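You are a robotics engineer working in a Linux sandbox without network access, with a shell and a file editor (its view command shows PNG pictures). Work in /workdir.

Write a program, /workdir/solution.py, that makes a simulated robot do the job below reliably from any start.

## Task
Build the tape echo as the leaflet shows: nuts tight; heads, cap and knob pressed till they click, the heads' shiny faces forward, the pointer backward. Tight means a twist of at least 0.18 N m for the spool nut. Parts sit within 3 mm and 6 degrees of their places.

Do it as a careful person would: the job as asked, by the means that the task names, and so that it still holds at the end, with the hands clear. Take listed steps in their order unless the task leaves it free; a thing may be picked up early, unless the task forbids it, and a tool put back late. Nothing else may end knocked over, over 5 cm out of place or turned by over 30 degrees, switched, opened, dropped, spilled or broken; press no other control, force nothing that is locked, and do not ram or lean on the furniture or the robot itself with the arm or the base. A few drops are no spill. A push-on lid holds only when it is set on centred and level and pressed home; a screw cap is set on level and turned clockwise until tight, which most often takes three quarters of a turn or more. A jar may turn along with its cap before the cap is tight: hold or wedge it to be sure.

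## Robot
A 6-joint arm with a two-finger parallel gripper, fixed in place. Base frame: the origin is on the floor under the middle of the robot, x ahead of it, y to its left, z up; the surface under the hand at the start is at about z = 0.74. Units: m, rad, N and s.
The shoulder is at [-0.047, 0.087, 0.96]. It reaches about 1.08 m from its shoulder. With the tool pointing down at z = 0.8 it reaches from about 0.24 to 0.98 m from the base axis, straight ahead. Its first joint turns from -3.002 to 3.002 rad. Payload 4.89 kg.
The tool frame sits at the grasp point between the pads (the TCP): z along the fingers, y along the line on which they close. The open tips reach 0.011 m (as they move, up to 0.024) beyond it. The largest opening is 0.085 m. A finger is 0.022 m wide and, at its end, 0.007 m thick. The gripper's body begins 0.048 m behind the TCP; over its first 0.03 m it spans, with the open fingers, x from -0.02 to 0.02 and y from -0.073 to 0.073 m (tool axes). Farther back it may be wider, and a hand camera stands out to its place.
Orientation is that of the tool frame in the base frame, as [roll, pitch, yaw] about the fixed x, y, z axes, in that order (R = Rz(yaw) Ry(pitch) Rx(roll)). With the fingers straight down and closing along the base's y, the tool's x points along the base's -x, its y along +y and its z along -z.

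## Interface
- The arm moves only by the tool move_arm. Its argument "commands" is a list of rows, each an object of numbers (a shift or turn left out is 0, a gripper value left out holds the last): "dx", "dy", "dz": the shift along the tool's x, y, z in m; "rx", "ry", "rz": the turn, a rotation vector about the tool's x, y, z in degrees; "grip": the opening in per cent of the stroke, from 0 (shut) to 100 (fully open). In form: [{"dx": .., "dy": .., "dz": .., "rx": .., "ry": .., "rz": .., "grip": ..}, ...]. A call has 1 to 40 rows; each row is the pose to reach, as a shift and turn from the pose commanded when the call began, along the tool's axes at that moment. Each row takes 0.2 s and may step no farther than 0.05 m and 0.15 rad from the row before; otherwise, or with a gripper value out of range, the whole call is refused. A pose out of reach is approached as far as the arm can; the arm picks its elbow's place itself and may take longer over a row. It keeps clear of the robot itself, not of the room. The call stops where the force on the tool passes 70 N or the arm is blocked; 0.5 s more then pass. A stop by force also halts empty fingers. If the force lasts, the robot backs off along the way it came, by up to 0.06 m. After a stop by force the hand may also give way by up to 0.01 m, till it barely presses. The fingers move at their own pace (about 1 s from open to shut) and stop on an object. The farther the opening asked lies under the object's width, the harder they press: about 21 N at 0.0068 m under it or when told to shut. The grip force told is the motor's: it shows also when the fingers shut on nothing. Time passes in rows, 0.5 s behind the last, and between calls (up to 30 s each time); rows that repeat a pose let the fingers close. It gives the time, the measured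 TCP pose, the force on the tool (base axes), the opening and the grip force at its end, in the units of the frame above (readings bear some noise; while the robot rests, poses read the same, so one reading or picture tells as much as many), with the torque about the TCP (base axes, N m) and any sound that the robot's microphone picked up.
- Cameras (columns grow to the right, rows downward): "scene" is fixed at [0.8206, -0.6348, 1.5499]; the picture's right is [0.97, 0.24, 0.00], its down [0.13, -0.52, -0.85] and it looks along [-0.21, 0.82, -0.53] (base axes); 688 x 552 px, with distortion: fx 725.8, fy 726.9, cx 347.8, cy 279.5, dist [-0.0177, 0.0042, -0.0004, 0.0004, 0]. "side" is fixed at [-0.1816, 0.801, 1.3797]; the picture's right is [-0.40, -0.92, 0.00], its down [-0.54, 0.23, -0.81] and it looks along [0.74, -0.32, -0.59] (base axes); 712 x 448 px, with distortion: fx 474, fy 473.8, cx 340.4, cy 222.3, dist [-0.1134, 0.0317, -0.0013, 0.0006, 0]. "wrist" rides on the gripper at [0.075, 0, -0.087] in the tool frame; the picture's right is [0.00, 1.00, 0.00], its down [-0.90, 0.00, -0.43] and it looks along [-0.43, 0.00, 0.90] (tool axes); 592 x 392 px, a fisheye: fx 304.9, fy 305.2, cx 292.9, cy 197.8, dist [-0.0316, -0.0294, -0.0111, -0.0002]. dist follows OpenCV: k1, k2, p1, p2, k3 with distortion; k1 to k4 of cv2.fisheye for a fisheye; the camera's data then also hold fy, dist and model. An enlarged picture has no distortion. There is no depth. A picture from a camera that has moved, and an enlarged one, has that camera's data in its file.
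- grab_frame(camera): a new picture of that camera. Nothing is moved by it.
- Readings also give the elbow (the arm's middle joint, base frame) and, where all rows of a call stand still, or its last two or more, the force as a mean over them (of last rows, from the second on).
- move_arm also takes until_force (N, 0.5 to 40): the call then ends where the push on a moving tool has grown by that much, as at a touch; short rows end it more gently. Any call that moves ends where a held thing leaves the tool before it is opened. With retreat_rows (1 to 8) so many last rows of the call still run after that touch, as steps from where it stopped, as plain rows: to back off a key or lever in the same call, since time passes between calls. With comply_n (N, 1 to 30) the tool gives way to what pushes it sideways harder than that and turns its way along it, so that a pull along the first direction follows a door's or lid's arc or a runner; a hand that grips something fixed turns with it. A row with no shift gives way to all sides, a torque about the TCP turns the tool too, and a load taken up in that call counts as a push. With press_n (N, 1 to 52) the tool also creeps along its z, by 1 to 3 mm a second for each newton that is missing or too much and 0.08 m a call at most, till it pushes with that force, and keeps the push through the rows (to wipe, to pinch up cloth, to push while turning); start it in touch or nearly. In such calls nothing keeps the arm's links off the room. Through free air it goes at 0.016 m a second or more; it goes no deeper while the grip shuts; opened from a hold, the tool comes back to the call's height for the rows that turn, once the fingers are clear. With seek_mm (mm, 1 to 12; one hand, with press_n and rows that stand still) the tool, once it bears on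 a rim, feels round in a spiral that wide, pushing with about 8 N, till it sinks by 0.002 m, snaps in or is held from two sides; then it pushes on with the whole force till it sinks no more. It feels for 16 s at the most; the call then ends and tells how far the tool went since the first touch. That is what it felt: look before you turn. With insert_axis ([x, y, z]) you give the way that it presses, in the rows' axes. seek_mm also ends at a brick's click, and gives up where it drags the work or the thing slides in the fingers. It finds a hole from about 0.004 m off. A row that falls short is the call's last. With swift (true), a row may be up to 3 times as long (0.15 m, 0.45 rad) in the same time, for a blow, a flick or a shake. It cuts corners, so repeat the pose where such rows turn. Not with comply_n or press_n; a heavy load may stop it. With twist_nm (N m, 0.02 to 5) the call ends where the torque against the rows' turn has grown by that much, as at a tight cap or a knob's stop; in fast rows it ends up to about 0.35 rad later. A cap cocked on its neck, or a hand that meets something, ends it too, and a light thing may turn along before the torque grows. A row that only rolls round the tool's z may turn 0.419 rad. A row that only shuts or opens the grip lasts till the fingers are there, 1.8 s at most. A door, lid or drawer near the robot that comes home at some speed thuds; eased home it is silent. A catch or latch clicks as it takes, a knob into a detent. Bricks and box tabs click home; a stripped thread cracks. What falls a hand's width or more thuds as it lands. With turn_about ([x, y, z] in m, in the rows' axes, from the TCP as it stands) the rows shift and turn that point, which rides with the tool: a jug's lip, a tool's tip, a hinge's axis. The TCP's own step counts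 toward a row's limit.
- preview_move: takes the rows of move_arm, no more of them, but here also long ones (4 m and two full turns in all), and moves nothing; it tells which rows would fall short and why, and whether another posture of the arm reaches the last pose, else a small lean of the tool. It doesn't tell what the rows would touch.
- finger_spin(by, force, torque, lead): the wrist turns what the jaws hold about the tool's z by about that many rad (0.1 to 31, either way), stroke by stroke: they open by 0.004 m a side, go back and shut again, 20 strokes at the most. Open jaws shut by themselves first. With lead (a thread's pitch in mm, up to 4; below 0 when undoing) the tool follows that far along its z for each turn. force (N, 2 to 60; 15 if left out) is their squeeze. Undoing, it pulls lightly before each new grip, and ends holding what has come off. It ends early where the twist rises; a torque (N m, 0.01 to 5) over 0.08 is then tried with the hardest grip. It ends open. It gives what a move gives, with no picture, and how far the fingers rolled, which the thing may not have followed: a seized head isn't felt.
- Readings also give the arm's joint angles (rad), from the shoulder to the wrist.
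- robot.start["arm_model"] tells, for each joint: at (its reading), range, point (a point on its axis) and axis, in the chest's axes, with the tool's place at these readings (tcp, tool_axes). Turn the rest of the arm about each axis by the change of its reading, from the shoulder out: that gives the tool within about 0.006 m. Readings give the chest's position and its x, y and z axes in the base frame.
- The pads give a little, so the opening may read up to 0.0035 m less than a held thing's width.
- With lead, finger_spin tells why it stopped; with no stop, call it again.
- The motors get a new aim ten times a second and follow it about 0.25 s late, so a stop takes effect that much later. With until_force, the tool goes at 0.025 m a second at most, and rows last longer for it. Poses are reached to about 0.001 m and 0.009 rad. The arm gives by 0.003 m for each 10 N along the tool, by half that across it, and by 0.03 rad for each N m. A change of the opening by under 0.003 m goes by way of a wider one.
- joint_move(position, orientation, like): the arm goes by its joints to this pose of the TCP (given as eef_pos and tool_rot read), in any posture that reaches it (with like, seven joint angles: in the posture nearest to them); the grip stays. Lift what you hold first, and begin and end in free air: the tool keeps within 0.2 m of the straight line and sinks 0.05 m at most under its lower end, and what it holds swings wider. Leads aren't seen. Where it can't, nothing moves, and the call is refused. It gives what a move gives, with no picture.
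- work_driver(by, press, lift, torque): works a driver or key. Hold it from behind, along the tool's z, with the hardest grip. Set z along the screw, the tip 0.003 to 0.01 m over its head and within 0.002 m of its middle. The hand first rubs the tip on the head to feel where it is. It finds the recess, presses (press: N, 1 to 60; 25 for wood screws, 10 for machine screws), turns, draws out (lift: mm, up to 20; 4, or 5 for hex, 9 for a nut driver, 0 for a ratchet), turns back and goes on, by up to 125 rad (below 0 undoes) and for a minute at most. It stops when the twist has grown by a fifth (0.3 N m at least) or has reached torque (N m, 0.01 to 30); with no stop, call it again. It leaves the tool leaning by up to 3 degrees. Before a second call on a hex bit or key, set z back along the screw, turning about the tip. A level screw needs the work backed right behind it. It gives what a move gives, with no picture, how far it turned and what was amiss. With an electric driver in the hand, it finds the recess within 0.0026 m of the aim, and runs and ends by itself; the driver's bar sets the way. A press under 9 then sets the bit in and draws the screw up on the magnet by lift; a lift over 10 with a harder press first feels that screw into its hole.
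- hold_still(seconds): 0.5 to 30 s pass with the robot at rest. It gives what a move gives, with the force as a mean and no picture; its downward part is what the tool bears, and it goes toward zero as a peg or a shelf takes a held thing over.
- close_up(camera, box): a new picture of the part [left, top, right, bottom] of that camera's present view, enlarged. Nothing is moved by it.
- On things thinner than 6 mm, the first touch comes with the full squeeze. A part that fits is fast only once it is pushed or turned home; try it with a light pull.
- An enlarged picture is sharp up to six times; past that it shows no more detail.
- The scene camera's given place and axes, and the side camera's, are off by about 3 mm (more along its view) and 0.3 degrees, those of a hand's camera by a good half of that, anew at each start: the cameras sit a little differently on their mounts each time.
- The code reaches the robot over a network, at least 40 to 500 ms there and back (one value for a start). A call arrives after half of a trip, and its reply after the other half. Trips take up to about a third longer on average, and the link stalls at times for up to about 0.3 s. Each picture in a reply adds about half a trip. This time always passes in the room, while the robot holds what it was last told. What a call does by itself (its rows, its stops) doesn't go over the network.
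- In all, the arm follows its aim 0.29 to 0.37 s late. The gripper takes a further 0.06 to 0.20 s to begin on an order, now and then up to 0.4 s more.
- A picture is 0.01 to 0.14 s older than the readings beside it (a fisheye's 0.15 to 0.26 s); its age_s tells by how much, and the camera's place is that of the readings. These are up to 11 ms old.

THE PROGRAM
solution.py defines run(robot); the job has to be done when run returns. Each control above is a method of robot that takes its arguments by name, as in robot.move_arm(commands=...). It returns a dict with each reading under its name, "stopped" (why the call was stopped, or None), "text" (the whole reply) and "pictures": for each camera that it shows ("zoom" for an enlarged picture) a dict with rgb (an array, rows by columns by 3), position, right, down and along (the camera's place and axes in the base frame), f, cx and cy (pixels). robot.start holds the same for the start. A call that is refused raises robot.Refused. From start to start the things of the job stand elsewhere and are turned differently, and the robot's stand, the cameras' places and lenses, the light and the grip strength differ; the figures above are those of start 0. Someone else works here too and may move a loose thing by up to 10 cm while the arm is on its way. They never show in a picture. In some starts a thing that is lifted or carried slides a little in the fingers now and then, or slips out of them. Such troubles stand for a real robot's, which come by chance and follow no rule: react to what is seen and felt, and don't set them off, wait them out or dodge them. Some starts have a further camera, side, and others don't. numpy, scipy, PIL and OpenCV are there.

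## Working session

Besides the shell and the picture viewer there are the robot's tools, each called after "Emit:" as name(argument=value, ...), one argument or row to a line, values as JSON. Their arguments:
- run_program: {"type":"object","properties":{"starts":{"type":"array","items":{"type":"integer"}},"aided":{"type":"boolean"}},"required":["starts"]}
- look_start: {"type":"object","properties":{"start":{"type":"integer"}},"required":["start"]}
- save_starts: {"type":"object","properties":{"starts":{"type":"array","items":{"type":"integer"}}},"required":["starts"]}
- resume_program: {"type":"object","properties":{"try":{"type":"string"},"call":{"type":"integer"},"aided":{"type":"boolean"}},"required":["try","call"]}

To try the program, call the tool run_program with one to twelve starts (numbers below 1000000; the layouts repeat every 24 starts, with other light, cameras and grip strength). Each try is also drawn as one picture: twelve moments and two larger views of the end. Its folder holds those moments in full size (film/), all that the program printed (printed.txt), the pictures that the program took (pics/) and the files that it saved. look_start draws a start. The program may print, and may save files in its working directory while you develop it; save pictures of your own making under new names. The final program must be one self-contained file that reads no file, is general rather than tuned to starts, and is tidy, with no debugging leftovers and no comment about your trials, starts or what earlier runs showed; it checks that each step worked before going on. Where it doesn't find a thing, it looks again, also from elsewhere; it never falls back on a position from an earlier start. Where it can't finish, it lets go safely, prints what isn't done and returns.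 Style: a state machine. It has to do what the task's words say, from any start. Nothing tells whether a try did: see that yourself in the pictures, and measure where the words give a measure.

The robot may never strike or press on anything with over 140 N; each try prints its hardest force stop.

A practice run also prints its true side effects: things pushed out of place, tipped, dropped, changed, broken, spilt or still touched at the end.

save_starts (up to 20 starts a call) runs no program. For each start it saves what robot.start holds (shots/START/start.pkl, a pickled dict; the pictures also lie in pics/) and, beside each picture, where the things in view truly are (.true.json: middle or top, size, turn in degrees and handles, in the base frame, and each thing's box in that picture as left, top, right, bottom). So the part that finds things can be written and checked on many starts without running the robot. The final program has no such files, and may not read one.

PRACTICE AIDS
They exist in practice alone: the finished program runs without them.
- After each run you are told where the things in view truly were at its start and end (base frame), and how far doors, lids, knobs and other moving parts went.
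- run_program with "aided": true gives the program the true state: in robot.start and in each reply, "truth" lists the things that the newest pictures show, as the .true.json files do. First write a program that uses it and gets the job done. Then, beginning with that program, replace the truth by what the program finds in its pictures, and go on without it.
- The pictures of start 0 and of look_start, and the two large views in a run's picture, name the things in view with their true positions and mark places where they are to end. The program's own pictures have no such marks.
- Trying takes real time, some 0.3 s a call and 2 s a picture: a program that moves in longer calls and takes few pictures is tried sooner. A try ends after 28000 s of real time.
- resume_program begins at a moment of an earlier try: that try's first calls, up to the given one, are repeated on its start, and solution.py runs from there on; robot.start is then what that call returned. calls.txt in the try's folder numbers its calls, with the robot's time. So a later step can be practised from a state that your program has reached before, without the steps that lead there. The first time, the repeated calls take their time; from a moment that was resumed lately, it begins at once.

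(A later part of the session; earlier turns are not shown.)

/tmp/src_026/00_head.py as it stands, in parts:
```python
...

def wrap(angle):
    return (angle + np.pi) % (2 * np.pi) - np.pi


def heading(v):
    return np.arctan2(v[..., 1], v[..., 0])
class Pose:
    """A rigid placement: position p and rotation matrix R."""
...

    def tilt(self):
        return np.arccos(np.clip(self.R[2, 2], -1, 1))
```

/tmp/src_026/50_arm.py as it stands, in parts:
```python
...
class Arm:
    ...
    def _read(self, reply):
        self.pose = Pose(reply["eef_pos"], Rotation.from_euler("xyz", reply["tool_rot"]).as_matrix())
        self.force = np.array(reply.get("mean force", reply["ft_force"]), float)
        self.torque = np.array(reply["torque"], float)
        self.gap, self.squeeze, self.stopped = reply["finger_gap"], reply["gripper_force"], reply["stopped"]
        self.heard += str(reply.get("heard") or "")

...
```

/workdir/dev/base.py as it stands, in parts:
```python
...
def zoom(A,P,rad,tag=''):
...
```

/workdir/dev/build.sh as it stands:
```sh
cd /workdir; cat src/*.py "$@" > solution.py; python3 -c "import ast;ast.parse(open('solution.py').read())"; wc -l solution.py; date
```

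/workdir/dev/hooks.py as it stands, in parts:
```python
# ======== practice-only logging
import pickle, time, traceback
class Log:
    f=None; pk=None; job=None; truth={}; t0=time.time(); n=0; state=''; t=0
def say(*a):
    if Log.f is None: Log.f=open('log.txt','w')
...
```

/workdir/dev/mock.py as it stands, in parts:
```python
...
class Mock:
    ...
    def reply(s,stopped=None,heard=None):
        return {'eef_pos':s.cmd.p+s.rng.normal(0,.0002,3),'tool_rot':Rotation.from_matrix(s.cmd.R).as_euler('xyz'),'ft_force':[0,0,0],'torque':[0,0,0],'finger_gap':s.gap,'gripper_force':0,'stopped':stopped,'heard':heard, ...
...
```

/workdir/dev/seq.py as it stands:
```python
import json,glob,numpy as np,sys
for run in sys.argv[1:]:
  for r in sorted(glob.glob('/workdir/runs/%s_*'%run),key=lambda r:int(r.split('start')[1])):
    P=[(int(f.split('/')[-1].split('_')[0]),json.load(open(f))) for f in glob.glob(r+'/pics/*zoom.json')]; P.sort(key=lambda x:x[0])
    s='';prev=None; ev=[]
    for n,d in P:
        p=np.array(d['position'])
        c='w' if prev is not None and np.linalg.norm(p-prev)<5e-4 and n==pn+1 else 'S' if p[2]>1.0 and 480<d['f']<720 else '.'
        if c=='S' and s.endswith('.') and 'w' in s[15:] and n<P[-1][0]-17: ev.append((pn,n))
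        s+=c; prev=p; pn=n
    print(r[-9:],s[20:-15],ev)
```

```bash
cd /workdir; cat src/65_grasps.py; python3 - <<'E'
import ast,re
src=open('solution.py').read(); t=ast.parse(src)
st={n.attr for n in ast.walk(t) if isinstance(n,ast.Attribute) and isinstance(n.ctx,ast.Store)}
ld={n.attr for n in ast.walk(t) if isinstance(n,ast.Attribute) and isinstance(n.ctx,ast.Load)}
print('attrs never read:',st-ld)
for f in ast.walk(t):
    if isinstance(f,ast.FunctionDef):
        s={n.id for n in ast.walk(f) if isinstance(n,ast.Name) and isinstance(n.ctx,ast.Store)}|{a.arg for a in f.args.args}
        l={n.id for n in ast.walk(f) if isinstance(n,ast.Name) and isinstance(n.ctx,ast.Load)}
        if s-l-{'_','self'}: print(f.name,s-l-{'_','self'})
for m in 'collections contextlib enum functools itertools cv2 sliding_window_view ndimage sparse Rotation'.split(): print(m,len(re.findall(r'\b'+m+r'\b',src)),end='; ')
E
```

```text
# ---------------------------------------------------------------- choosing grasps

STANDOFF = 0.05
PAD = 11 * MM
FLOPS = np.arange(0, 56, 5) * DEG

# Ways of fitting the hand in, the roomiest first: (gap at each finger, padding, least room), in mm.
ROOMY, SNUG, TIGHT, GRAZING = np.array([(6, 3, 3), (4, 1, 2.5), (2.5, 0, 1.5), (2.5, 0, 0.3)]) * MM


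class Grasp:
    """A tool pose on a part. A `direct` grasp takes it to its seat, any other to a place for a new grasp.

    The fingers should stop between `narrowest` and `widest`; a part that is taken `askew` may turn between them.
    """

    def __init__(self, tool, part, width, opening, direct, askew):
        self.tool, self.width, self.opening, self.direct = tool, width, opening, direct
        self.narrowest = width / 2 if askew else width - 3.8 * MM
        self.widest = width + 2 * MM if direct else opening - 2.5 * MM
        self.hold = tool.inverse() @ part.pose


def backed(pose, distance=STANDOFF):
    return pose.moved(-distance * pose.R[:, 2])


def pinches(part, askew):
    """Yields the ways of closing on a part: tool axes, middle and (x, half width, z) of the points of touch.

    They meet its faces squarely, a long part also near its ends, or with `askew` take it in any level direction.
    """
    shape = part.kind.shape
    if askew:
        for axes in part.pose.R.T @ spin(np.arange(0, 360, 15) * DEG) @ FLIPPED:
            x, y, z = ((part.kind.hull[::3] - shape.middle) @ axes).T
            half = np.ceil(np.abs(y) / MM) * MM
            if half.max() < 0.035:
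                yield axes, shape.middle, np.c_[x, half, z][half > 0.7 * half.max()]
    elif len(shape.cylinders):
        touch = np.array([(0, r, shape.middle[2] - z) for r, low, high, _, _ in shape.cylinders
                          for z in np.linspace(low, high, int((high - low) / MM) + 1)])
        for angle in np.arange(0, 360, 10) * DEG:
            yield spin(angle) @ FLIPPED, shape.middle, touch
    else:
        low, high = shape.boxes[0]
        for axes in [*spin(np.arange(4) * 90 * DEG) @ FLIPPED, turn([90 * DEG, 0, 0]), turn([-90 * DEG, 0, 0])]:
            x, y, z = np.abs((high - low) / 2 @ axes)
            touch = np.array(list(itertools.product(np.arange(MM - x, x, 2 * MM), [y], np.arange(MM - z, z, 2 * MM))))
            for shift in (0, -0.035, 0.035)[:3 if high[0] > 0.04 else 1] if y < 0.035 else ():
                yield axes, (low + high) / 2 + (shift, 0, 0), touch - shift * axes[0]


def candidates(part, askew):
    """All grasps from above that take a part well: tool places, tool axes, widths, widest widths and costs."""
    pitches = turn(np.arange(0, 360, 5)[:, None] * DEG * [0, 1, 0])
    across, along = [0, 3, -3, 6, -6, 10, -10, 20, -20], np.arange(-15, 6.1, 1.25)
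    offsets = np.array(list(itertools.product(across, [0], along))) * MM
    found = []
    for axes, middle, touch in pinches(part, askew):
        R = part.pose.R @ axes @ pitches
        for i in np.flatnonzero((R[:, 2, 2] < -0.35) & (np.abs(R[:, 2, 1]) < 0.6)):
            x, half, z = np.moveaxis(touch @ pitches[i] + offsets[:, None], -1, 0)
            inside = np.minimum(PAD - np.abs(x), -z)
            width = 2 * np.where(inside > -1.2 * MM, half, 0).max(1)
            held = (np.clip(inside / (6 * MM), 0, 1) * (2 * half > width[:, None] - 1e-4)).sum(1)
            good = (held > 0) & ((inside > 2 * MM) & (2 * half > width[:, None] - 1e-4)).any(1)
            place = offsets[good] + tip_depth(width[good])[:, None] * UP
            found.append((part.pose(middle) - place @ R[i].T, np.tile(R[i], (good.sum(), 1, 1)), width[good],
                          np.full(good.sum(), 2 * half.max()), held[good],
                          150 * np.abs(offsets[good, 0]) - 5 * offsets[good, 2] + 60 * abs(middle[0])))
    p, R, width, widest, held, off_middle = map(np.concatenate, zip(*found))
    lean = np.arccos(np.minimum(-R[:, 2, 2], 1))
    return p, R, width, widest, 1.5 * (1 - held / held.max()) + off_middle + lean / 3 + lean ** 2 / 2


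def set_down_ways(part, p, R, width):
    """For grasps (p, R): the direction in the tool's frame to turn upward for setting the part down, and the
    angle through which it then still has to tip by itself (infinite where the hand would meet the table).

    A part that is upside down is first laid on its side; the long cover is turned right over by one end.
    """
    kind, axes = part.kind, part.pose.R.T @ R
    size = np.ptp(kind.shape.bounds, axis=0)
    by_halves = kind.slant(part.pose.R, np.eye(3)) > 125 * DEG and kind is not COVER
    if by_halves:
        aims = [unit(np.cross(axes[:, 2], [0, sign, 0])) for sign in (1, -1)]
    else:
        aims = [axes[:, 2] * same[2, 2] for same in kind.same]
    balls = hand_balls(np.median(width), 2 * MM)
    hull = (part.pose(kind.shape.points[::3]) - p[:, None]) @ R
    ahead = hull[..., 2].min(1) > -20 * MM
    ups, flops = np.zeros_like(p), np.full(len(p), np.inf)
    for flop, aim in itertools.product(FLOPS[::-1], aims):
        way = unit(aim * aim[:, 2:] - UP)
        slender = size[2] * norm(dot(axes[:, :2], way[:, None]) / size[:2])
        up = np.cos(flop) * aim + np.sin(flop) * way
        good = ahead & (up[:, 2] < -0.3) & (flop < (16 * DEG if by_halves else 0.75 * np.arctan2(1, slender)))
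        room = (up[good] @ balls[:, :3].T - balls[:, 3]).min(1) - dot(hull[good], up[good, None]).min(1)
        good[good] = room > 2.5 * MM
        ups[good], flops[good] = up[good], flop
    return ups, flops


def hand_room(world, p, R, width, opening, padding, without):
    """The least room for the hand at tool poses: shut, open, and on its way there along the fingers."""
    room = np.full(len(p), FAR)
    for gap, back in ((width, 0), (opening, 0), (opening, 0.3 * STANDOFF), (opening, STANDOFF)):
        rest = np.flatnonzero(room > 0)
        room[rest] = np.minimum(room[rest], world.clearance(p[rest] - back * R[rest, :, 2], R[rest],
                                                            hand_balls(gap, padding), without))
    return room


def seatings(world, seat, part, hold, width, q):
    """Poses of a held part in its seat that leave room for the hand, the best first."""
    seated = world.deck @ seat.place
    poses = [Pose(seated(part.kind.shape.middle - R @ part.kind.shape.middle), seated.R @ R) for R in seat.turns]
    tools = [pose @ hold.inverse() for pose in poses]
    p, R = np.array([tool.p for tool in tools]), np.array([tool.R for tool in tools])
    shut = hand_room(world, p, R, width, width + 8 * MM, 0, part)
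    room = hand_room(world, p, R, width, width + 8 * MM, 4 * MM, part) + shut
    joints = world.kinematics.solve(p, R)
    cost = 0.1 * np.abs(joints - q).max(-1) - 150 * np.minimum(room, 8 * MM) + np.maximum(np.abs(joints[:, 5]) - 2.7, 0)
    return [poses[i] for i in np.argsort(cost) if shut[i] > MM]


def resting_places(world, part, hold, width, q):
    """Tool poses that set a held part down on a free spot within easy reach, the best first."""
    tool = part.pose @ hold.inverse()
    (up,), (flop,) = set_down_ways(part, tool.p[None], tool.R[None], np.array([width]))
    up = up if np.isfinite(flop) else UP @ tool.R
    spots = np.array([world.at(x, y, 0) for x in range(-420, 421, 30) for y in range(-260, 61, 20)])
    spots[:, 2] = floor_under(world.deck, spots)
    rings = spots[:, None] + np.array(circle(part.kind.shape.radius / MM + 30, 0)) * MM
    flat = (floor_under(world.deck, rings) == spots[:, 2:]).all(1) & (spots[:, 2] < world.deck.p[2])
    free = np.full(len(spots), 0.2)
    for other in world.loose:
        if other is not part:
            free = np.minimum(free, other.kind.shape.distance(other.pose.local(spots)) - part.kind.shape.radius)
    reach = norm((spots - world.kinematics.base)[:, :2])
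    cost = norm(spots - part.pose.p) + 0.5 * norm(spots - world.deck.p) - 4 * np.minimum(free, 0.06)
    spots = spots[[i for i in np.argsort(cost) if flat[i] and free[i] > 0.025 and 0.36 < reach[i] < 0.85][:25]]
    R = spin(np.arange(0, 360, 20) * DEG) @ swing(up, UP)
    balls = hand_balls(width, 2 * MM)
    lowest = min((hold(part.kind.hull) @ up).min(), (balls[:, :3] @ up - balls[:, 3]).min())
    p = spots[:, None] - R @ (hold(part.kind.shape.middle) + (lowest - hold(part.kind.shape.middle) @ up) * up)
    rank = np.repeat(np.arange(len(spots)), len(R))
    p, R = p.reshape(-1, 3), np.tile(R, (len(spots), 1, 1))
    room = hand_room(world, p + 4 * MM * UP, R, width, width + 12 * MM, 2 * MM, part)
    cost = 0.03 * rank + 0.2 * np.abs(world.kinematics.solve(p, R) - q).max(-1) - 100 * np.minimum(room, 6 * MM)
    return [Pose(p[i], R[i]) for i in np.argsort(cost) if room[i] > 0]


def grasps(world, part, seat, q, failed, askew):
    """Yields grasps for a part, the best first; with no seat, only those that set it down elsewhere.

    Grasps like the `failed` ones come late.
    """
    found = candidates(part, askew)
    rough = hand_balls(found[2].min())
    possible = world.clearance(*found[:2], rough[(rough[:, 3] > 0.03) | (rough[:, 2] > 0.018)][::2], part) > -MM
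    if not possible.any():
        return
    p, R, width, widest, cost = (values[possible] for values in found)
    joints = world.kinematics.solve(p, R)
    cost += 0.08 * np.abs(joints - q).max(-1) + np.maximum(np.abs(joints[:, 5]) - 2.7, 0)
    for grasp in failed:
        cost += 1.5 * (np.abs(R[:, :, 1] @ grasp.tool.R[:, 1]) > 0.9) * (R[:, :, 2] @ grasp.tool.R[:, 2] > 0.97)
    eyes = p + R @ (CAMERA.p - STANDOFF * UP)
    for shape, pose in world.fixtures()[::2]:
        cost += 2 * shape.blocks(pose.local(part.middle() + 0 * eyes), pose.local(eyes))
    axes = part.pose.R.T @ R
    skew = np.arccos(np.clip((-axes[:, 2, 2, None] * part.kind.same[:, 2, 2]).max(1), -1, 1))
    upright = part.kind.slant(part.pose.R, np.eye(3)) < 3 * DEG
    costs = {True: np.full(len(p), np.inf)}
    if seat and not askew and (upright or not (seat.clicks or seat.screws)):
        square = (np.abs(axes[:, 1, 1]) > 0.99) | bool(len(part.kind.shape.cylinders))
        costs[True] = np.where(square & (skew < (1 if seat.screws else 11) * DEG), cost + 6 * skew, np.inf)
    for direct, (gap, padding, least) in ((True, ROOMY), (True, SNUG), (False, ROOMY), (False, SNUG),
                                          (True, TIGHT), (False, TIGHT), (False, GRAZING)):
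        if direct not in costs:
            costs[direct] = cost + (0 if askew else 4 * set_down_ways(part, p, R, width)[1])
        order = np.argsort(costs[direct])[:np.isfinite(costs[direct]).sum()]
        failures = 0
        for chunk in np.array_split(order, len(order) // 400 + 1):
            room = np.zeros(len(p))
            for shut, wide in set(zip(width[chunk], widest[chunk])):
                some = chunk[(width[chunk] == shut) & (widest[chunk] == wide)]
                room[some] = hand_room(world, p[some], R[some], shut, wide + 2 * gap, padding, part)
            for i in chunk[room[chunk] > least - 1e-5]:
                grasp = Grasp(Pose(p[i], R[i]), part, width[i], widest[i] + 2 * gap, direct, askew)
                if (seatings(world, seat, part, grasp.hold, width[i], q) if direct else
                        resting_places(world, part, grasp.hold, width[i], q)):
                    yield grasp
                failures += 1
                if failures > 60:
                    break
            if failures > 60:
                break
attrs never read: {'squeeze'}
collections 2; contextlib 2; enum 3; functools 6; itertools 13; cv2 18; sliding_window_view 2; ndimage 6; sparse 2; Rotation 6; 
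```

```bash
cd /workdir; python3 - <<'E'
def sub(f,a,b):
    s=open(f).read(); assert s.count(a)==1,(f,a,s.count(a)); open(f,'w').write(s.replace(a,b))
sub('src/00_head.py','''def wrap(angle):
    return (angle + np.pi) % (2 * np.pi) - np.pi


''','')
sub('src/00_head.py','''
    def tilt(self):
        return np.arccos(np.clip(self.R[2, 2], -1, 1))
''','')
sub('src/50_arm.py','''self.gap, self.squeeze, self.stopped = reply["finger_gap"], reply["gripper_force"], reply["stopped"]''','''self.gap, self.stopped = reply["finger_gap"], reply["stopped"]''')
sub('dev/hooks.py','import pickle, time, traceback\n','''import pickle, time, traceback
def wrap(angle): return (angle + np.pi) % (2 * np.pi) - np.pi
Pose.tilt=lambda self: np.arccos(np.clip(self.R[2, 2], -1, 1))
''')
E
sh dev/build.sh; diff solution.py dev/clean_029.py; grep -n "wrap\|\.tilt\|squeeze" solution.py; python3 -c "import solution; print(solution.run)"; rm -rf __pycache__
```

```text
1950 solution.py
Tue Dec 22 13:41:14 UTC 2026
57a58,61
> def wrap(angle):
>     return (angle + np.pi) % (2 * np.pi) - np.pi
> 
> 
83a88,90
>     def tilt(self):
>         return np.arccos(np.clip(self.R[2, 2], -1, 1))
> 
1055c1062
<         self.gap, self.stopped = reply["finger_gap"], reply["stopped"]
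---
>         self.gap, self.squeeze, self.stopped = reply["finger_gap"], reply["gripper_force"], reply["stopped"]
<function run at 0x7ff585fa11c0>
```

Emit:
run_program(
  starts=[114,115,116,117,118,119,120,121,122,123,124,125],
)

```text
start 114: the program ran to its end; ended at 900 s after 476 calls; force stops 0; side effects: none; picture: runs/031_start114/film.png
truly, at the start (base frame, m): head cover middle [0.305, 0.722, 0.761], turned -47.0 degrees; guide roller middle [0.775, 0.404, 0.76], turned -101.0 degrees; guide roller middle [0.72, 0.246, 0.76], turned 128.0 degrees; guide roller middle [0.731, 0.194, 0.748], turned 134.0 degrees; capstan sleeve middle [0.821, 0.364, 0.761], turned 130.0 degrees; pinch roller middle [0.799, 0.162, 0.755], turned -103.0 degrees; full spool middle [0.399, 0.778, 0.758], turned 42.0 degrees; empty spool middle [0.944, 0.411, 0.746], turned -132.0 degrees; erase head middle [0.518, 0.419, 0.75], turned 79.0 degrees; record head middle [0.29, 0.632, 0.75], turned 134.0 degrees; play head middle [0.424, 0.718, 0.762], turned -45.0 degrees; roller cap middle [0.512, 0.366, 0.747], turned -10.0 degrees; spool nut middle [0.471, 0.618, 0.758], turned 29.0 degrees; spool nut middle [0.599, 0.295, 0.746], turned 133.0 degrees; speed knob middle [0.902, 0.298, 0.761], turned 157.0 degrees
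truly, at the end (base frame, m): head cover middle [0.556, 0.482, 0.816], turned -45.0 degrees; guide roller middle [0.516, 0.576, 0.814], turned -95.0 degrees; guide roller middle [0.489, 0.529, 0.814], turned 123.0 degrees; guide roller middle [0.675, 0.418, 0.814], turned 172.0 degrees; capstan sleeve middle [0.635, 0.443, 0.815], turned 134.0 degrees; pinch roller middle [0.617, 0.425, 0.814], turned -109.0 degrees; full spool middle [0.582, 0.592, 0.814], turned 5.0 degrees; empty spool middle [0.692, 0.482, 0.814], turned -86.0 degrees; erase head middle [0.535, 0.504, 0.813], turned -45.0 degrees; record head middle [0.556, 0.482, 0.813], turned -46.0 degrees; play head middle [0.577, 0.461, 0.813], turned -45.0 degrees; roller cap middle [0.617, 0.425, 0.831], turned 5.0 degrees; spool nut middle [0.692, 0.482, 0.827], turned -31.0 degrees; spool nut middle [0.582, 0.593, 0.827], turned 170.0 degrees; speed knob middle [0.639, 0.54, 0.815], turned -46.0 degrees; tape echo deck middle [0.604, 0.505, 0.793], turned -45.0 degrees
truly, parts that move: sliding door slides from 0 (shut) to 970 (open) mm: 970 at the start, 970 to 970 on the way, 970 at the end; iron heat dial turns from 0 (shut) to 270 (open) degrees: 0 at the start, 0 to 0 on the way, 0 at the end

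start 115: the program ran to its end; ended at 1123 s after 550 calls; force stops 0; side effects: none; picture: runs/031_start115/film.png
truly, at the start (base frame, m): head cover middle [0.36, 0.857, 0.761], turned -16.0 degrees; guide roller middle [0.935, 0.367, 0.748], turned 18.0 degrees; guide roller middle [0.804, 0.206, 0.748], turned 69.0 degrees; guide roller middle [0.858, 0.331, 0.76], turned -114.0 degrees; capstan sleeve middle [0.773, 0.273, 0.761], turned 128.0 degrees; pinch roller middle [0.87, 0.241, 0.748], turned -113.0 degrees; full spool middle [0.504, 0.899, 0.746], turned -129.0 degrees; empty spool middle [0.725, 0.389, 0.758], turned -13.0 degrees; erase head middle [0.469, 0.482, 0.75], turned 136.0 degrees; record head middle [0.259, 0.788, 0.749], turned -46.0 degrees; play head middle [0.265, 0.699, 0.75], turned 30.0 degrees; roller cap middle [0.591, 0.4, 0.747], turned -96.0 degrees; spool nut middle [0.455, 0.743, 0.758], turned 178.0 degrees; spool nut middle [0.899, 0.514, 0.746], turned 158.0 degrees; speed knob middle [0.817, 0.409, 0.761], turned -118.0 degrees; tape echo deck middle [0.604, 0.577, 0.793], turned -45.0 degrees
truly, at the end (base frame, m): head cover middle [0.556, 0.555, 0.816], turned -45.0 degrees; guide roller middle [0.516, 0.648, 0.814], turned 52.0 degrees; guide roller middle [0.49, 0.602, 0.814], turned 51.0 degrees; guide roller middle [0.675, 0.49, 0.814], turned -79.0 degrees; capstan sleeve middle [0.635, 0.515, 0.815], turned 85.0 degrees; pinch roller middle [0.617, 0.497, 0.814], turned -128.0 degrees; full spool middle [0.582, 0.665, 0.814], turned 165.0 degrees; empty spool middle [0.691, 0.554, 0.814], turned -17.0 degrees; erase head middle [0.535, 0.576, 0.813], turned -45.0 degrees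; record head middle [0.556, 0.555, 0.813], turned -45.0 degrees; play head middle [0.577, 0.533, 0.813], turned -45.0 degrees; roller cap middle [0.617, 0.497, 0.831], turned -63.0 degrees; spool nut middle [0.692, 0.555, 0.827], turned 155.0 degrees; spool nut middle [0.581, 0.665, 0.827], turned 157.0 degrees; speed knob middle [0.639, 0.613, 0.815], turned -46.0 degrees; tape echo leaflet middle [0.725, 0.697, 0.888], turned -45.0 degrees
truly, parts that move: sliding door slides from 0 (shut) to 970 (open) mm: 970 at the start, 970 to 970 on the way, 970 at the end

start 116: the program ran to its end; ended at 880 s after 474 calls; force stops 0; side effects: none; picture: runs/031_start116/film.png
truly, at the start (base frame, m): head cover middle [0.78, 0.15, 0.766], turned -90.0 degrees; guide roller middle [0.923, -0.469, 0.75], turned 87.0 degrees; guide roller middle [0.774, -0.37, 0.76], turned -8.0 degrees; guide roller middle [0.69, -0.417, 0.76], turned -81.0 degrees; capstan sleeve middle [0.641, -0.388, 0.749], turned 79.0 degrees; pinch roller middle [0.814, -0.521, 0.748], turned 49.0 degrees; full spool middle [0.953, 0.17, 0.746], turned 59.0 degrees; empty spool middle [0.872, -0.403, 0.758], turned 96.0 degrees; erase head middle [0.652, -0.191, 0.75], turned -136.0 degrees; record head middle [0.652, -0.108, 0.751], turned -91.0 degrees; play head middle [0.704, 0.186, 0.762], turned -49.0 degrees; roller cap middle [0.789, -0.457, 0.759], turned -133.0 degrees; spool nut middle [0.591, -0.132, 0.746], turned 31.0 degrees; spool nut middle [0.589, -0.533, 0.746], turned 47.0 degrees; speed knob middle [0.652, -0.344, 0.749], turned -98.0 degrees; tape echo deck middle [0.785, -0.12, 0.793], turned -90.0 degrees
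truly, at the end (base frame, m): head cover middle [0.734, -0.102, 0.816], turned -90.0 degrees; guide roller middle [0.773, -0.232, 0.814], turned 67.0 degrees; guide roller middle [0.773, -0.008, 0.814], turned 40.0 degrees; guide roller middle [0.721, -0.022, 0.814], turned -101.0 degrees; capstan sleeve middle [0.763, -0.186, 0.815], turned 99.0 degrees; pinch roller middle [0.737, -0.186, 0.814], turned 89.0 degrees; full spool middle [0.831, -0.043, 0.814], turned 7.0 degrees; empty spool middle [0.83, -0.198, 0.814], turned 96.0 degrees; erase head middle [0.735, -0.072, 0.813], turned -90.0 degrees; record head middle [0.735, -0.102, 0.813], turned -91.0 degrees; play head middle [0.735, -0.132, 0.813], turned -91.0 degrees; roller cap middle [0.738, -0.186, 0.831], turned -93.0 degrees; spool nut middle [0.831, -0.198, 0.827], turned 57.0 degrees; spool nut middle [0.831, -0.042, 0.827], turned 31.0 degrees; speed knob middle [0.835, -0.12, 0.815], turned -89.0 degrees; tape echo leaflet middle [0.956, -0.12, 0.888], turned -90.0 degrees
truly, parts that move: sliding door slides from 0 (shut) to 970 (open) mm: 970 at the start, 970 to 970 on the way, 970 at the end

start 117: the program ran to its end; ended at 962 s after 456 calls; force stops 0; side effects: none; picture: runs/031_start117/film.png
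truly, at the start (base frame, m): head cover middle [0.47, 0.64, 0.761], turned -21.0 degrees; guide roller middle [0.796, 0.106, 0.748], turned 130.0 degrees; guide roller middle [0.608, 0.274, 0.748], turned -24.0 degrees; guide roller middle [0.922, 0.298, 0.76], turned 6.0 degrees; capstan sleeve middle [0.97, 0.191, 0.761], turned 98.0 degrees; pinch roller middle [0.672, 0.247, 0.748], turned -22.0 degrees; full spool middle [0.619, 0.576, 0.758], turned -45.0 degrees; empty spool middle [1.005, 0.277, 0.754], turned 44.0 degrees; erase head middle [0.573, 0.511, 0.762], turned -20.0 degrees; record head middle [0.4, 0.496, 0.75], turned -38.0 degrees; play head middle [0.409, 0.527, 0.751], turned 139.0 degrees; roller cap middle [0.611, 0.334, 0.747], turned 178.0 degrees; spool nut middle [0.574, 0.677, 0.758], turned 103.0 degrees; spool nut middle [0.7, 0.176, 0.746], turned -103.0 degrees; speed knob middle [0.851, 0.274, 0.761], turned 57.0 degrees
truly, at the end (base frame, m): head cover middle [0.664, 0.377, 0.816], turned -45.0 degrees; guide roller middle [0.624, 0.47, 0.814], turned -176.0 degrees; guide roller middle [0.596, 0.424, 0.814], turned -39.0 degrees; guide roller middle [0.782, 0.312, 0.814], turned 62.0 degrees; capstan sleeve middle [0.743, 0.338, 0.815], turned 152.0 degrees; pinch roller middle [0.724, 0.32, 0.814], turned -27.0 degrees; full spool middle [0.689, 0.487, 0.814], turned -49.0 degrees; empty spool middle [0.799, 0.376, 0.814], turned 78.0 degrees; erase head middle [0.642, 0.398, 0.813], turned -45.0 degrees; record head middle [0.663, 0.377, 0.813], turned -45.0 degrees; play head middle [0.684, 0.356, 0.813], turned -45.0 degrees; roller cap middle [0.725, 0.32, 0.831], turned 162.0 degrees; spool nut middle [0.799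, 0.377, 0.827], turned 78.0 degrees; spool nut middle [0.688, 0.487, 0.827], turned -69.0 degrees; speed knob middle [0.746, 0.435, 0.815], turned -45.0 degrees; tape echo deck middle [0.711, 0.4, 0.793], turned -45.0 degrees
truly, parts that move: sliding door slides from 0 (shut) to 970 (open) mm: 970 at the start, 970 to 970 on the way, 970 at the end; iron heat dial turns from 0 (shut) to 270 (open) degrees: 0 at the start, 0 to 0 on the way, 0 at the end

start 118: the program ran to its end; ended at 881 s after 460 calls; force stops 0; side effects: none; picture: runs/031_start118/film.png
truly, at the start (base frame, m): head cover middle [0.611, 0.141, 0.766], turned 6.0 degrees; guide roller middle [0.73, -0.47, 0.76], turned -59.0 degrees; guide roller middle [0.481, -0.515, 0.748], turned 36.0 degrees; guide roller middle [0.628, -0.642, 0.748], turned -81.0 degrees; capstan sleeve middle [0.475, -0.357, 0.749], turned 110.0 degrees; pinch roller middle [0.56, -0.426, 0.76], turned 109.0 degrees; full spool middle [0.695, -0.03, 0.758], turned -90.0 degrees; empty spool middle [0.629, -0.506, 0.758], turned 34.0 degrees; erase head middle [0.561, 0.089, 0.762], turned -102.0 degrees; record head middle [0.755, 0.095, 0.75], turned -73.0 degrees; play head middle [0.636, -0.011, 0.762], turned -85.0 degrees; roller cap middle [0.51, -0.226, 0.747], turned -119.0 degrees; spool nut middle [0.661, 0.068, 0.758], turned 174.0 degrees; spool nut middle [0.382, -0.394, 0.746], turned -136.0 degrees; speed knob middle [0.549, -0.603, 0.755], turned -154.0 degrees
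truly, at the end (base frame, m): head cover middle [0.584, -0.202, 0.816], turned -90.0 degrees; guide roller middle [0.571, -0.122, 0.814], turned -80.0 degrees; guide roller middle [0.622, -0.332, 0.814], turned 66.0 degrees; guide roller middle [0.622, -0.109, 0.814], turned -51.0 degrees; capstan sleeve middle [0.612, -0.286, 0.815], turned 140.0 degrees; pinch roller middle [0.587, -0.286, 0.814], turned 109.0 degrees; full spool middle [0.68, -0.143, 0.814], turned -91.0 degrees; empty spool middle [0.68, -0.298, 0.814], turned 65.0 degrees; erase head middle [0.584, -0.172, 0.813], turned -91.0 degrees; record head middle [0.584, -0.202, 0.813], turned -90.0 degrees; play head middle [0.584, -0.232, 0.813], turned -90.0 degrees; roller cap middle [0.587, -0.286, 0.831], turned -130.0 degrees; spool nut middle [0.68, -0.298, 0.827], turned 140.0 degrees; spool nut middle [0.68, -0.142, 0.827], turned 178.0 degrees; speed knob middle [0.684, -0.22, 0.815], turned -89.0 degrees; tape echo leaflet middle [0.805, -0.22, 0.888], turned -90.0 degrees
truly, parts that move: sliding door slides from 0 (shut) to 970 (open) mm: 970 at the start, 970 to 970 on the way, 970 at the end

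start 119: the program ran to its end; ended at 1111 s after 532 calls; force stops 0; side effects: none; picture: runs/031_start119/film.png
truly, at the start (base frame, m): head cover middle [0.571, 0.687, 0.766], turned -79.0 degrees; guide roller middle [0.793, 0.168, 0.748], turned -49.0 degrees; guide roller middle [0.763, 0.248, 0.748], turned 49.0 degrees; guide roller middle [0.832, 0.135, 0.748], turned 139.0 degrees; capstan sleeve middle [0.924, 0.378, 0.761], turned -154.0 degrees; pinch roller middle [1.027, 0.269, 0.76], turned -157.0 degrees; full spool middle [0.61, 0.571, 0.758], turned 139.0 degrees; empty spool middle [0.808, 0.044, 0.746], turned -30.0 degrees; erase head middle [0.673, 0.318, 0.75], turned -22.0 degrees; record head middle [0.465, 0.612, 0.762], turned -176.0 degrees; play head middle [0.633, 0.354, 0.75], turned 170.0 degrees; roller cap middle [0.946, 0.115, 0.759], turned -62.0 degrees; spool nut middle [0.395, 0.481, 0.746], turned 18.0 degrees; spool nut middle [1.081, 0.23, 0.749], turned 6.0 degrees; speed knob middle [0.952, 0.25, 0.761], turned -128.0 degrees; tape echo deck middle [0.746, 0.435, 0.793], turned -45.0 degrees
truly, at the end (base frame, m): head cover middle [0.698, 0.412, 0.816], turned -45.0 degrees; guide roller middle [0.816, 0.348, 0.814], turned -51.0 degrees; guide roller middle [0.658, 0.506, 0.814], turned 83.0 degrees; guide roller middle [0.631, 0.459, 0.814], turned 133.0 degrees; capstan sleeve middle [0.777, 0.373, 0.815], turned -174.0 degrees; pinch roller middle [0.759, 0.355, 0.814], turned -132.0 degrees; full spool middle [0.723, 0.523, 0.814], turned 141.0 degrees; empty spool middle [0.833, 0.412, 0.814], turned -35.0 degrees; erase head middle [0.677, 0.434, 0.813], turned -45.0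 degrees; record head middle [0.698, 0.412, 0.813], turned -45.0 degrees; play head middle [0.719, 0.391, 0.813], turned -45.0 degrees; roller cap middle [0.759, 0.355, 0.831], turned -115.0 degrees; spool nut middle [0.723, 0.523, 0.827], turned -37.0 degrees; spool nut middle [0.834, 0.413, 0.827], turned -15.0 degrees; speed knob middle [0.781, 0.471, 0.815], turned -45.0 degrees; tape echo leaflet middle [0.867, 0.555, 0.888], turned -45.0 degrees
truly, parts that move: sliding door slides from 0 (shut) to 970 (open) mm: 970 at the start, 970 to 970 on the way, 970 at the end

start 120: the program ran to its end; ended at 997 s after 468 calls; force stops 0; side effects: none; picture: runs/031_start120/film.png
truly, at the start (base frame, m): head cover middle [0.418, 0.793, 0.761], turned 128.0 degrees; guide roller middle [0.898, 0.355, 0.76], turned 162.0 degrees; guide roller middle [0.816, 0.348, 0.76], turned -138.0 degrees; guide roller middle [0.663, 0.212, 0.748], turned -50.0 degrees; capstan sleeve middle [0.809, 0.173, 0.749], turned -30.0 degrees; pinch roller middle [0.732, 0.338, 0.76], turned -164.0 degrees; full spool middle [0.269, 0.677, 0.755], turned -151.0 degrees; empty spool middle [0.781, 0.414, 0.758], turned -45.0 degrees; erase head middle [0.593, 0.346, 0.756], turned 100.0 degrees; record head middle [0.504, 0.731, 0.762], turned 126.0 degrees; play head middle [0.498, 0.824, 0.75], turned -133.0 degrees; roller cap middle [0.836, 0.265, 0.759], turned 133.0 degrees; spool nut middle [0.535, 0.786, 0.746], turned -25.0 degrees; spool nut middle [0.528, 0.285, 0.746], turned -64.0 degrees; speed knob middle [0.878, 0.293, 0.761], turned 48.0 degrees
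truly, at the end (base frame, m): head cover middle [0.557, 0.482, 0.816], turned 135.0 degrees; guide roller middle [0.517, 0.576, 0.814], turned -112.0 degrees; guide roller middle [0.675, 0.417, 0.814], turned -133.0 degrees; guide roller middle [0.491, 0.529, 0.814], turned -54.0 degrees; capstan sleeve middle [0.636, 0.442, 0.815], turned 23.0 degrees; pinch roller middle [0.618, 0.425, 0.814], turned -179.0 degrees; full spool middle [0.583, 0.593, 0.814], turned -177.0 degrees; empty spool middle [0.692, 0.482, 0.814], turned -30.0 degrees; erase head middle [0.535, 0.504, 0.813], turned -45.0 degrees; record head middle [0.557, 0.482, 0.813], turned -45.0 degrees; play head middle [0.578, 0.461, 0.813], turned -45.0 degrees; roller cap middle [0.618, 0.425, 0.831], turned 147.0 degrees; spool nut middle [0.582, 0.593, 0.827], turned -67.0 degrees; spool nut middle [0.692, 0.482, 0.827], turned -82.0 degrees; speed knob middle [0.64, 0.54, 0.815], turned -44.0 degrees; tape echo deck middle [0.605, 0.505, 0.793], turned -45.0 degrees
truly, parts that move: sliding door slides from 0 (shut) to 970 (open) mm: 970 at the start, 970 to 970 on the way, 970 at the end

start 121: the program ran to its end; ended at 992 s after 462 calls; force stops 0; side effects: none; picture: runs/031_start121/film.png
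truly, at the start (base frame, m): head cover middle [0.375, 0.728, 0.766], turned -45.0 degrees; guide roller middle [0.845, 0.442, 0.748], turned -145.0 degrees; guide roller middle [0.897, 0.424, 0.748], turned 57.0 degrees; guide roller middle [0.583, 0.354, 0.748], turned 178.0 degrees; capstan sleeve middle [0.524, 0.409, 0.749], turned 32.0 degrees; pinch roller middle [0.784, 0.344, 0.76], turned 4.0 degrees; full spool middle [0.464, 0.809, 0.755], turned 25.0 degrees; empty spool middle [0.655, 0.195, 0.746], turned -85.0 degrees; erase head middle [0.248, 0.739, 0.762], turned -40.0 degrees; record head middle [0.394, 0.853, 0.762], turned 101.0 degrees; play head middle [0.449, 0.428, 0.75], turned -44.0 degrees; roller cap middle [0.877, 0.268, 0.749], turned 31.0 degrees; spool nut middle [0.368, 0.799, 0.758], turned -34.0 degrees; spool nut middle [0.789, 0.433, 0.758], turned 21.0 degrees; speed knob middle [0.857, 0.382, 0.761], turned 87.0 degrees
truly, at the end (base frame, m): head cover middle [0.523, 0.518, 0.816], turned -45.0 degrees; guide roller middle [0.483, 0.612, 0.814], turned -73.0 degrees; guide roller middle [0.455, 0.566, 0.814], turned -8.0 degrees; guide roller middle [0.64, 0.453, 0.814], turned 154.0 degrees; capstan sleeve middle [0.601, 0.479, 0.815], turned 47.0 degrees; pinch roller middle [0.583, 0.46, 0.814], turned -11.0 degrees; full spool middle [0.548, 0.629, 0.814], turned -21.0 degrees; empty spool middle [0.658, 0.519, 0.814], turned -30.0 degrees; erase head middle [0.501, 0.54, 0.813], turned -45.0 degrees; record head middle [0.522, 0.518, 0.813], turned -45.0 degrees; play head middle [0.543, 0.497, 0.813], turned -45.0 degrees; roller cap middle [0.583, 0.461, 0.831], turned 3.0 degrees; spool nut middle [0.658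, 0.518, 0.827], turned -108.0 degrees; spool nut middle [0.547, 0.629, 0.827], turned 34.0 degrees; speed knob middle [0.605, 0.576, 0.815], turned -43.0 degrees; tape echo deck middle [0.57, 0.541, 0.793], turned -45.0 degrees
truly, parts that move: sliding door slides from 0 (shut) to 970 (open) mm: 970 at the start, 970 to 970 on the way, 970 at the end

start 122: the program ran to its end; ended at 881 s after 422 calls; force stops 0; side effects: none; picture: runs/031_start122/film.png
truly, at the start (base frame, m): head cover middle [0.503, 0.779, 0.761], turned 81.0 degrees; guide roller middle [0.958, 0.317, 0.748], turned -58.0 degrees; guide roller middle [0.851, 0.134, 0.748], turned 4.0 degrees; guide roller middle [0.85, 0.188, 0.76], turned -40.0 degrees; capstan sleeve middle [0.72, 0.212, 0.748], turned -47.0 degrees; pinch roller middle [0.942, 0.195, 0.748], turned 56.0 degrees; full spool middle [0.548, 0.647, 0.758], turned -45.0 degrees; empty spool middle [0.823, 0.3, 0.758], turned -44.0 degrees; erase head middle [0.387, 0.654, 0.762], turned -143.0 degrees; record head middle [0.561, 0.363, 0.75], turned 93.0 degrees; play head middle [0.52, 0.588, 0.762], turned 99.0 degrees; roller cap middle [0.53, 0.407, 0.747], turned -16.0 degrees; spool nut middle [0.268, 0.487, 0.746], turned 23.0 degrees; spool nut middle [0.743, 0.141, 0.746], turned 82.0 degrees; speed knob middle [0.973, 0.25, 0.753], turned -145.0 degrees; tape echo deck middle [0.64, 0.47, 0.793], turned -45.0 degrees
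truly, at the end (base frame, m): head cover middle [0.592, 0.447, 0.816], turned 135.0 degrees; guide roller middle [0.526, 0.494, 0.814], turned 34.0 degrees; guide roller middle [0.552, 0.54, 0.814], turned 9.0 degrees; guide roller middle [0.71, 0.382, 0.814], turned -35.0 degrees; capstan sleeve middle [0.671, 0.407, 0.815], turned -37.0 degrees; pinch roller middle [0.653, 0.389, 0.814], turned 81.0 degrees; full spool middle [0.617, 0.557, 0.814], turned -49.0 degrees; empty spool middle [0.727, 0.447, 0.814], turned -38.0 degrees; erase head middle [0.571, 0.468, 0.813], turned -45.0 degrees; record head middle [0.592, 0.447, 0.813], turned -45.0 degrees; play head middle [0.613, 0.426, 0.813], turned -45.0 degrees; roller cap middle [0.653, 0.39, 0.831], turned -21.0 degrees; spool nut middle [0.728, 0.447, 0.827], turned -16.0 degrees; spool nut middle [0.617, 0.558, 0.827], turned 127.0 degrees; speed knob middle [0.675, 0.505, 0.815], turned -45.0 degrees; tape echo deck middle [0.64, 0.47, 0.793], turned -45.0 degrees
truly, parts that move: sliding door slides from 0 (shut) to 970 (open) mm: 970 at the start, 970 to 970 on the way, 970 at the end

start 123: the program ran to its end; ended at 809 s after 422 calls; force stops 0; side effects: none; picture: runs/031_start123/film.png
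truly, at the start (base frame, m): head cover middle [0.356, 0.651, 0.761], turned -108.0 degrees; guide roller middle [0.83, 0.306, 0.76], turned 154.0 degrees; guide roller middle [0.79, 0.168, 0.748], turned 26.0 degrees; guide roller middle [0.941, 0.318, 0.76], turned -176.0 degrees; capstan sleeve middle [0.88, 0.396, 0.761], turned -171.0 degrees; pinch roller middle [0.725, 0.227, 0.748], turned -122.0 degrees; full spool middle [0.523, 0.658, 0.758], turned 62.0 degrees; empty spool middle [0.941, 0.198, 0.746], turned 2.0 degrees; erase head middle [0.538, 0.758, 0.762], turned -18.0 degrees; record head middle [0.489, 0.764, 0.762], turned -108.0 degrees; play head middle [0.571, 0.712, 0.762], turned -17.0 degrees; roller cap middle [0.868, 0.157, 0.747], turned 123.0 degrees; spool nut middle [0.59, 0.817, 0.746], turned -117.0 degrees; spool nut middle [0.836, 0.436, 0.758], turned 32.0 degrees; speed knob middle [0.825, 0.246, 0.761], turned -171.0 degrees
truly, at the end (base frame, m): head cover middle [0.626, 0.482, 0.816], turned -45.0 degrees; guide roller middle [0.745, 0.418, 0.814], turned 170.0 degrees; guide roller middle [0.586, 0.576, 0.814], turned 31.0 degrees; guide roller middle [0.56, 0.529, 0.814], turned 150.0 degrees; capstan sleeve middle [0.705, 0.443, 0.815], turned -156.0 degrees; pinch roller middle [0.688, 0.425, 0.814], turned -136.0 degrees; full spool middle [0.652, 0.592, 0.814], turned 57.0 degrees; empty spool middle [0.762, 0.483, 0.814], turned 37.0 degrees; erase head middle [0.605, 0.504, 0.813], turned -45.0 degrees; record head middle [0.626, 0.483, 0.813], turned -45.0 degrees; play head middle [0.648, 0.461, 0.813], turned -45.0 degrees; roller cap middle [0.688, 0.425, 0.831], turned 98.0 degrees; spool nut middle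 [0.652, 0.593, 0.827], turned 167.0 degrees; spool nut middle [0.762, 0.483, 0.827], turned 30.0 degrees; speed knob middle [0.71, 0.541, 0.815], turned -46.0 degrees; tape echo leaflet middle [0.796, 0.626, 0.888], turned -45.0 degrees
truly, parts that move: sliding door slides from 0 (shut) to 970 (open) mm: 970 at the start, 970 to 970 on the way, 970 at the end

start 124: the program ran to its end; ended at 824 s after 426 calls; force stops 0; side effects: none; picture: runs/031_start124/film.png
truly, at the start (base frame, m): head cover middle [0.481, 0.622, 0.766], turned -45.0 degrees; guide roller middle [0.984, 0.189, 0.748], turned 30.0 degrees; guide roller middle [0.846, 0.259, 0.76], turned 80.0 degrees; guide roller middle [0.954, 0.114, 0.748], turned 155.0 degrees; capstan sleeve middle [0.996, 0.238, 0.761], turned -1.0 degrees; pinch roller middle [0.95, 0.257, 0.76], turned 180.0 degrees; full spool middle [0.327, 0.542, 0.746], turned -44.0 degrees; empty spool middle [0.686, 0.112, 0.746], turned 173.0 degrees; erase head middle [0.576, 0.636, 0.762], turned 73.0 degrees; record head middle [0.553, 0.574, 0.762], turned 45.0 degrees; play head middle [0.595, 0.588, 0.762], turned 26.0 degrees; roller cap middle [0.647, 0.261, 0.747], turned -75.0 degrees; spool nut middle [0.546, 0.696, 0.758], turned -72.0 degrees; spool nut middle [0.781, 0.119, 0.746], turned 56.0 degrees; speed knob middle [0.815, 0.193, 0.761], turned -17.0 degrees
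truly, at the end (base frame, m): head cover middle [0.627, 0.412, 0.816], turned -45.0 degrees; guide roller middle [0.588, 0.505, 0.814], turned 7.0 degrees; guide roller middle [0.747, 0.347, 0.814], turned 97.0 degrees; guide roller middle [0.561, 0.459, 0.814], turned 141.0 degrees; capstan sleeve middle [0.706, 0.372, 0.815], turned 34.0 degrees; pinch roller middle [0.689, 0.354, 0.814], turned -175.0 degrees; full spool middle [0.653, 0.523, 0.814], turned -67.0 degrees; empty spool middle [0.763, 0.413, 0.814], turned -173.0 degrees; erase head middle [0.606, 0.433, 0.813], turned -45.0 degrees; record head middle [0.627, 0.412, 0.813], turned -45.0 degrees; play head middle [0.649, 0.391, 0.813], turned -45.0 degrees; roller cap middle [0.689, 0.355, 0.831], turned -79.0 degrees; spool nut middle [0.763, 0.412, 0.827], turned -98.0 degrees; spool nut middle [0.653, 0.522, 0.827], turned 36.0 degrees; speed knob middle [0.711, 0.47, 0.815], turned -43.0 degrees; tape echo leaflet middle [0.796, 0.555, 0.888], turned -45.0 degrees
truly, parts that move: sliding door slides from 0 (shut) to 970 (open) mm: 970 at the start, 970 to 970 on the way, 970 at the end; iron heat dial turns from 0 (shut) to 270 (open) degrees: 0 at the start, 0 to 0 on the way, 0 at the end

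start 125: the program ran to its end; ended at 896 s after 467 calls; force stops 0; side effects: none; picture: runs/031_start125/film.png
truly, at the start (base frame, m): head cover middle [0.41, 0.693, 0.766], turned -45.0 degrees; guide roller middle [0.852, 0.32, 0.76], turned 119.0 degrees; guide roller middle [0.895, 0.205, 0.748], turned 80.0 degrees; guide roller middle [0.794, 0.292, 0.76], turned -135.0 degrees; capstan sleeve middle [0.923, 0.272, 0.749], turned 4.0 degrees; pinch roller middle [0.916, 0.354, 0.756], turned -69.0 degrees; full spool middle [0.412, 0.851, 0.755], turned 170.0 degrees; empty spool middle [0.658, 0.26, 0.746], turned 136.0 degrees; erase head middle [0.323, 0.745, 0.762], turned 46.0 degrees; record head middle [0.531, 0.811, 0.75], turned -139.0 degrees; play head middle [0.532, 0.387, 0.75], turned 36.0 degrees; roller cap middle [0.743, 0.24, 0.759], turned -161.0 degrees; spool nut middle [0.325, 0.638, 0.758], turned -105.0 degrees; spool nut middle [0.532, 0.32, 0.746], turned 66.0 degrees; speed knob middle [0.684, 0.202, 0.749], turned -128.0 degrees; tape echo deck middle [0.605, 0.506, 0.793], turned -45.0 degrees
truly, at the end (base frame, m): head cover middle [0.557, 0.483, 0.816], turned -45.0 degrees; guide roller middle [0.49, 0.53, 0.814], turned 106.0 degrees; guide roller middle [0.516, 0.576, 0.814], turned 86.0 degrees; guide roller middle [0.675, 0.418, 0.814], turned -130.0 degrees; capstan sleeve middle [0.636, 0.443, 0.815], turned 78.0 degrees; pinch roller middle [0.618, 0.426, 0.814], turned -32.0 degrees; full spool middle [0.581, 0.594, 0.814], turned 172.0 degrees; empty spool middle [0.692, 0.483, 0.814], turned 122.0 degrees; erase head middle [0.535, 0.504, 0.813], turned -44.0 degrees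; record head middle [0.556, 0.483, 0.813], turned -45.0 degrees; play head middle [0.578, 0.462, 0.813], turned -45.0 degrees; roller cap middle [0.618, 0.426, 0.831], turned -125.0 degrees; spool nut middle [0.582, 0.593, 0.827], turned -154.0 degrees; spool nut middle [0.692, 0.483, 0.827], turned 62.0 degrees; speed knob middle [0.64, 0.541, 0.815], turned -46.0 degrees; sliding door middle [0.793, 0.678, 1.041], slid to 0.97 (shut 0.0, open 0.97)
truly, parts that move: sliding door slides from 0 (shut) to 970 (open) mm: 970 at the start, 970 to 970 on the way, 970 at the end
```

```bash
cd /workdir; for s in $(seq 114 125); do echo -n "$s[$(head -3 runs/031_start$s/printed.txt)] "; done; echo; python3 dev/seq.py 031; cmp solution.py runs/031_start125/solution.py && echo same
```

```text
114[] 115[] 116[] 117[] 118[] 119[] 120[] 121[] 122[] 123[] 124[] 125[] 
_start114 .w....w....w.....w....w....w....w....w.....w.SS..w...w....w....w....w...w....w....w..wSS..w....w.... [(229, 237)]
_start115 .w......w...w....w......w.....w.....w...w....w......w....w.....w.w....w...w......w....w...w....w....w.... []
_start116 .w.....w...w....w.....w......w....w.....w...w....w....w....w....w....w.....w....w....w.... []
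_start117 .w....w...w.........w.....w.....w....w....w.....w....w....w....w.....w...w....w.....w....w.... []
_start118 .w.....w..........w.......w....w....w....w....w.....w....w....w....w.SS.w.....w.....w...w.... [(326, 335)]
_start119 .w....w....w.....w.....w....w....w....w.....w...w.....w....w....w.....w.....w...w....w....SS...w....w...w.... [(509, 511)]
_start120 ..w...w....w....w.....w..w..w....w.....w....w....w....w.....w....w.....w....w.....w...w....w....w.... []
_start121 .w....w....w.....w....w..w.w....w....w....w.....w......w...w.....w.SS.w....w.......w....w....w.... [(304, 314)]
_start122 .w....w....w.....w.....w....w....w.....w...w....w....w....w....w....w....w......w...w.... []
_start123 ..w....w....w.....w.....w....w....w....w....w.....w....w....w....w...w....w....w.... []
_start124 .w....w....w....w.....w....w....w....w.....w....w....w....w....w....w....w..w.w....w.... []
_start125 .w....w...w....w.....w....w....w....w....w.....w...w....w.....w...w.....w....w....w....w.... []
same
```

View /workdir/runs/031_start115/film.png

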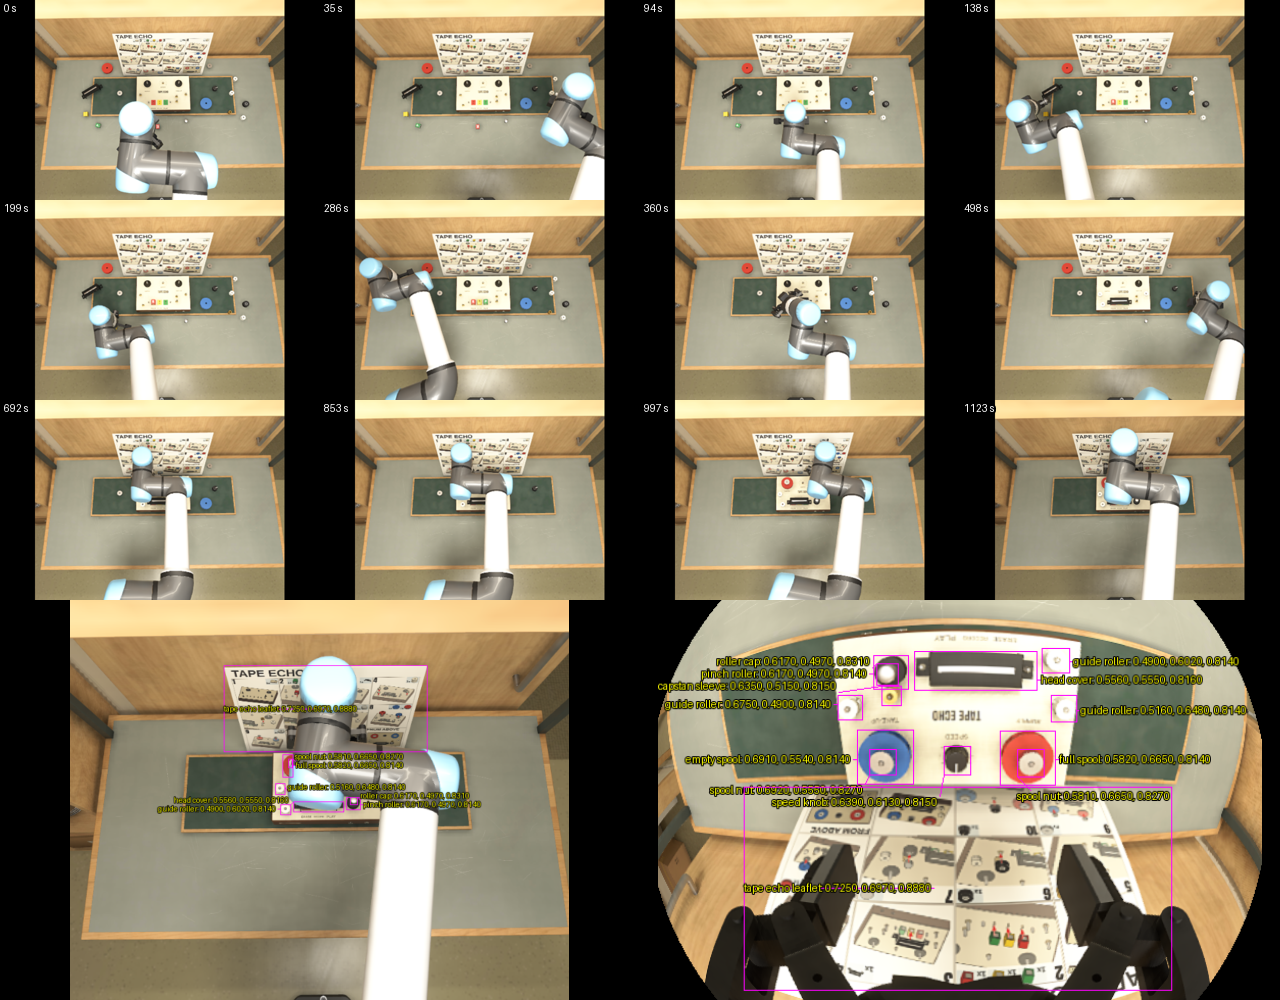

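```bash
cd /workdir; python3 - <<'E'
import glob,cv2,numpy as np
rows=[]
for r,pn,a in (('031_start114',229,2),('031_start118',326,2),('031_start119',509,4),('031_start121',304,2)):
    fs=sorted(glob.glob(f'runs/{r}/pics/*zoom.png')); ns=[int(f.split('/')[-1][:3]) for f in fs]; i=ns.index(pn); row=[]
    for f in fs[i-a+1:i-a+8]:
        im=cv2.imread(f); h,w=im.shape[:2]; s=240/max(h,w); im=cv2.resize(im,(int(w*s),int(h*s))); t=np.zeros((240,240,3),np.uint8); t[:im.shape[0],:im.shape[1]]=im
        cv2.putText(t,r[9:]+' '+f.split('/')[-1][:3],(5,16),0,0.5,(0,255,255),1); row.append(t)
    rows.append(np.hstack(row))
cv2.imwrite('/tmp/ev2.png',np.vstack(rows))
E
```

```text
(no output)
```

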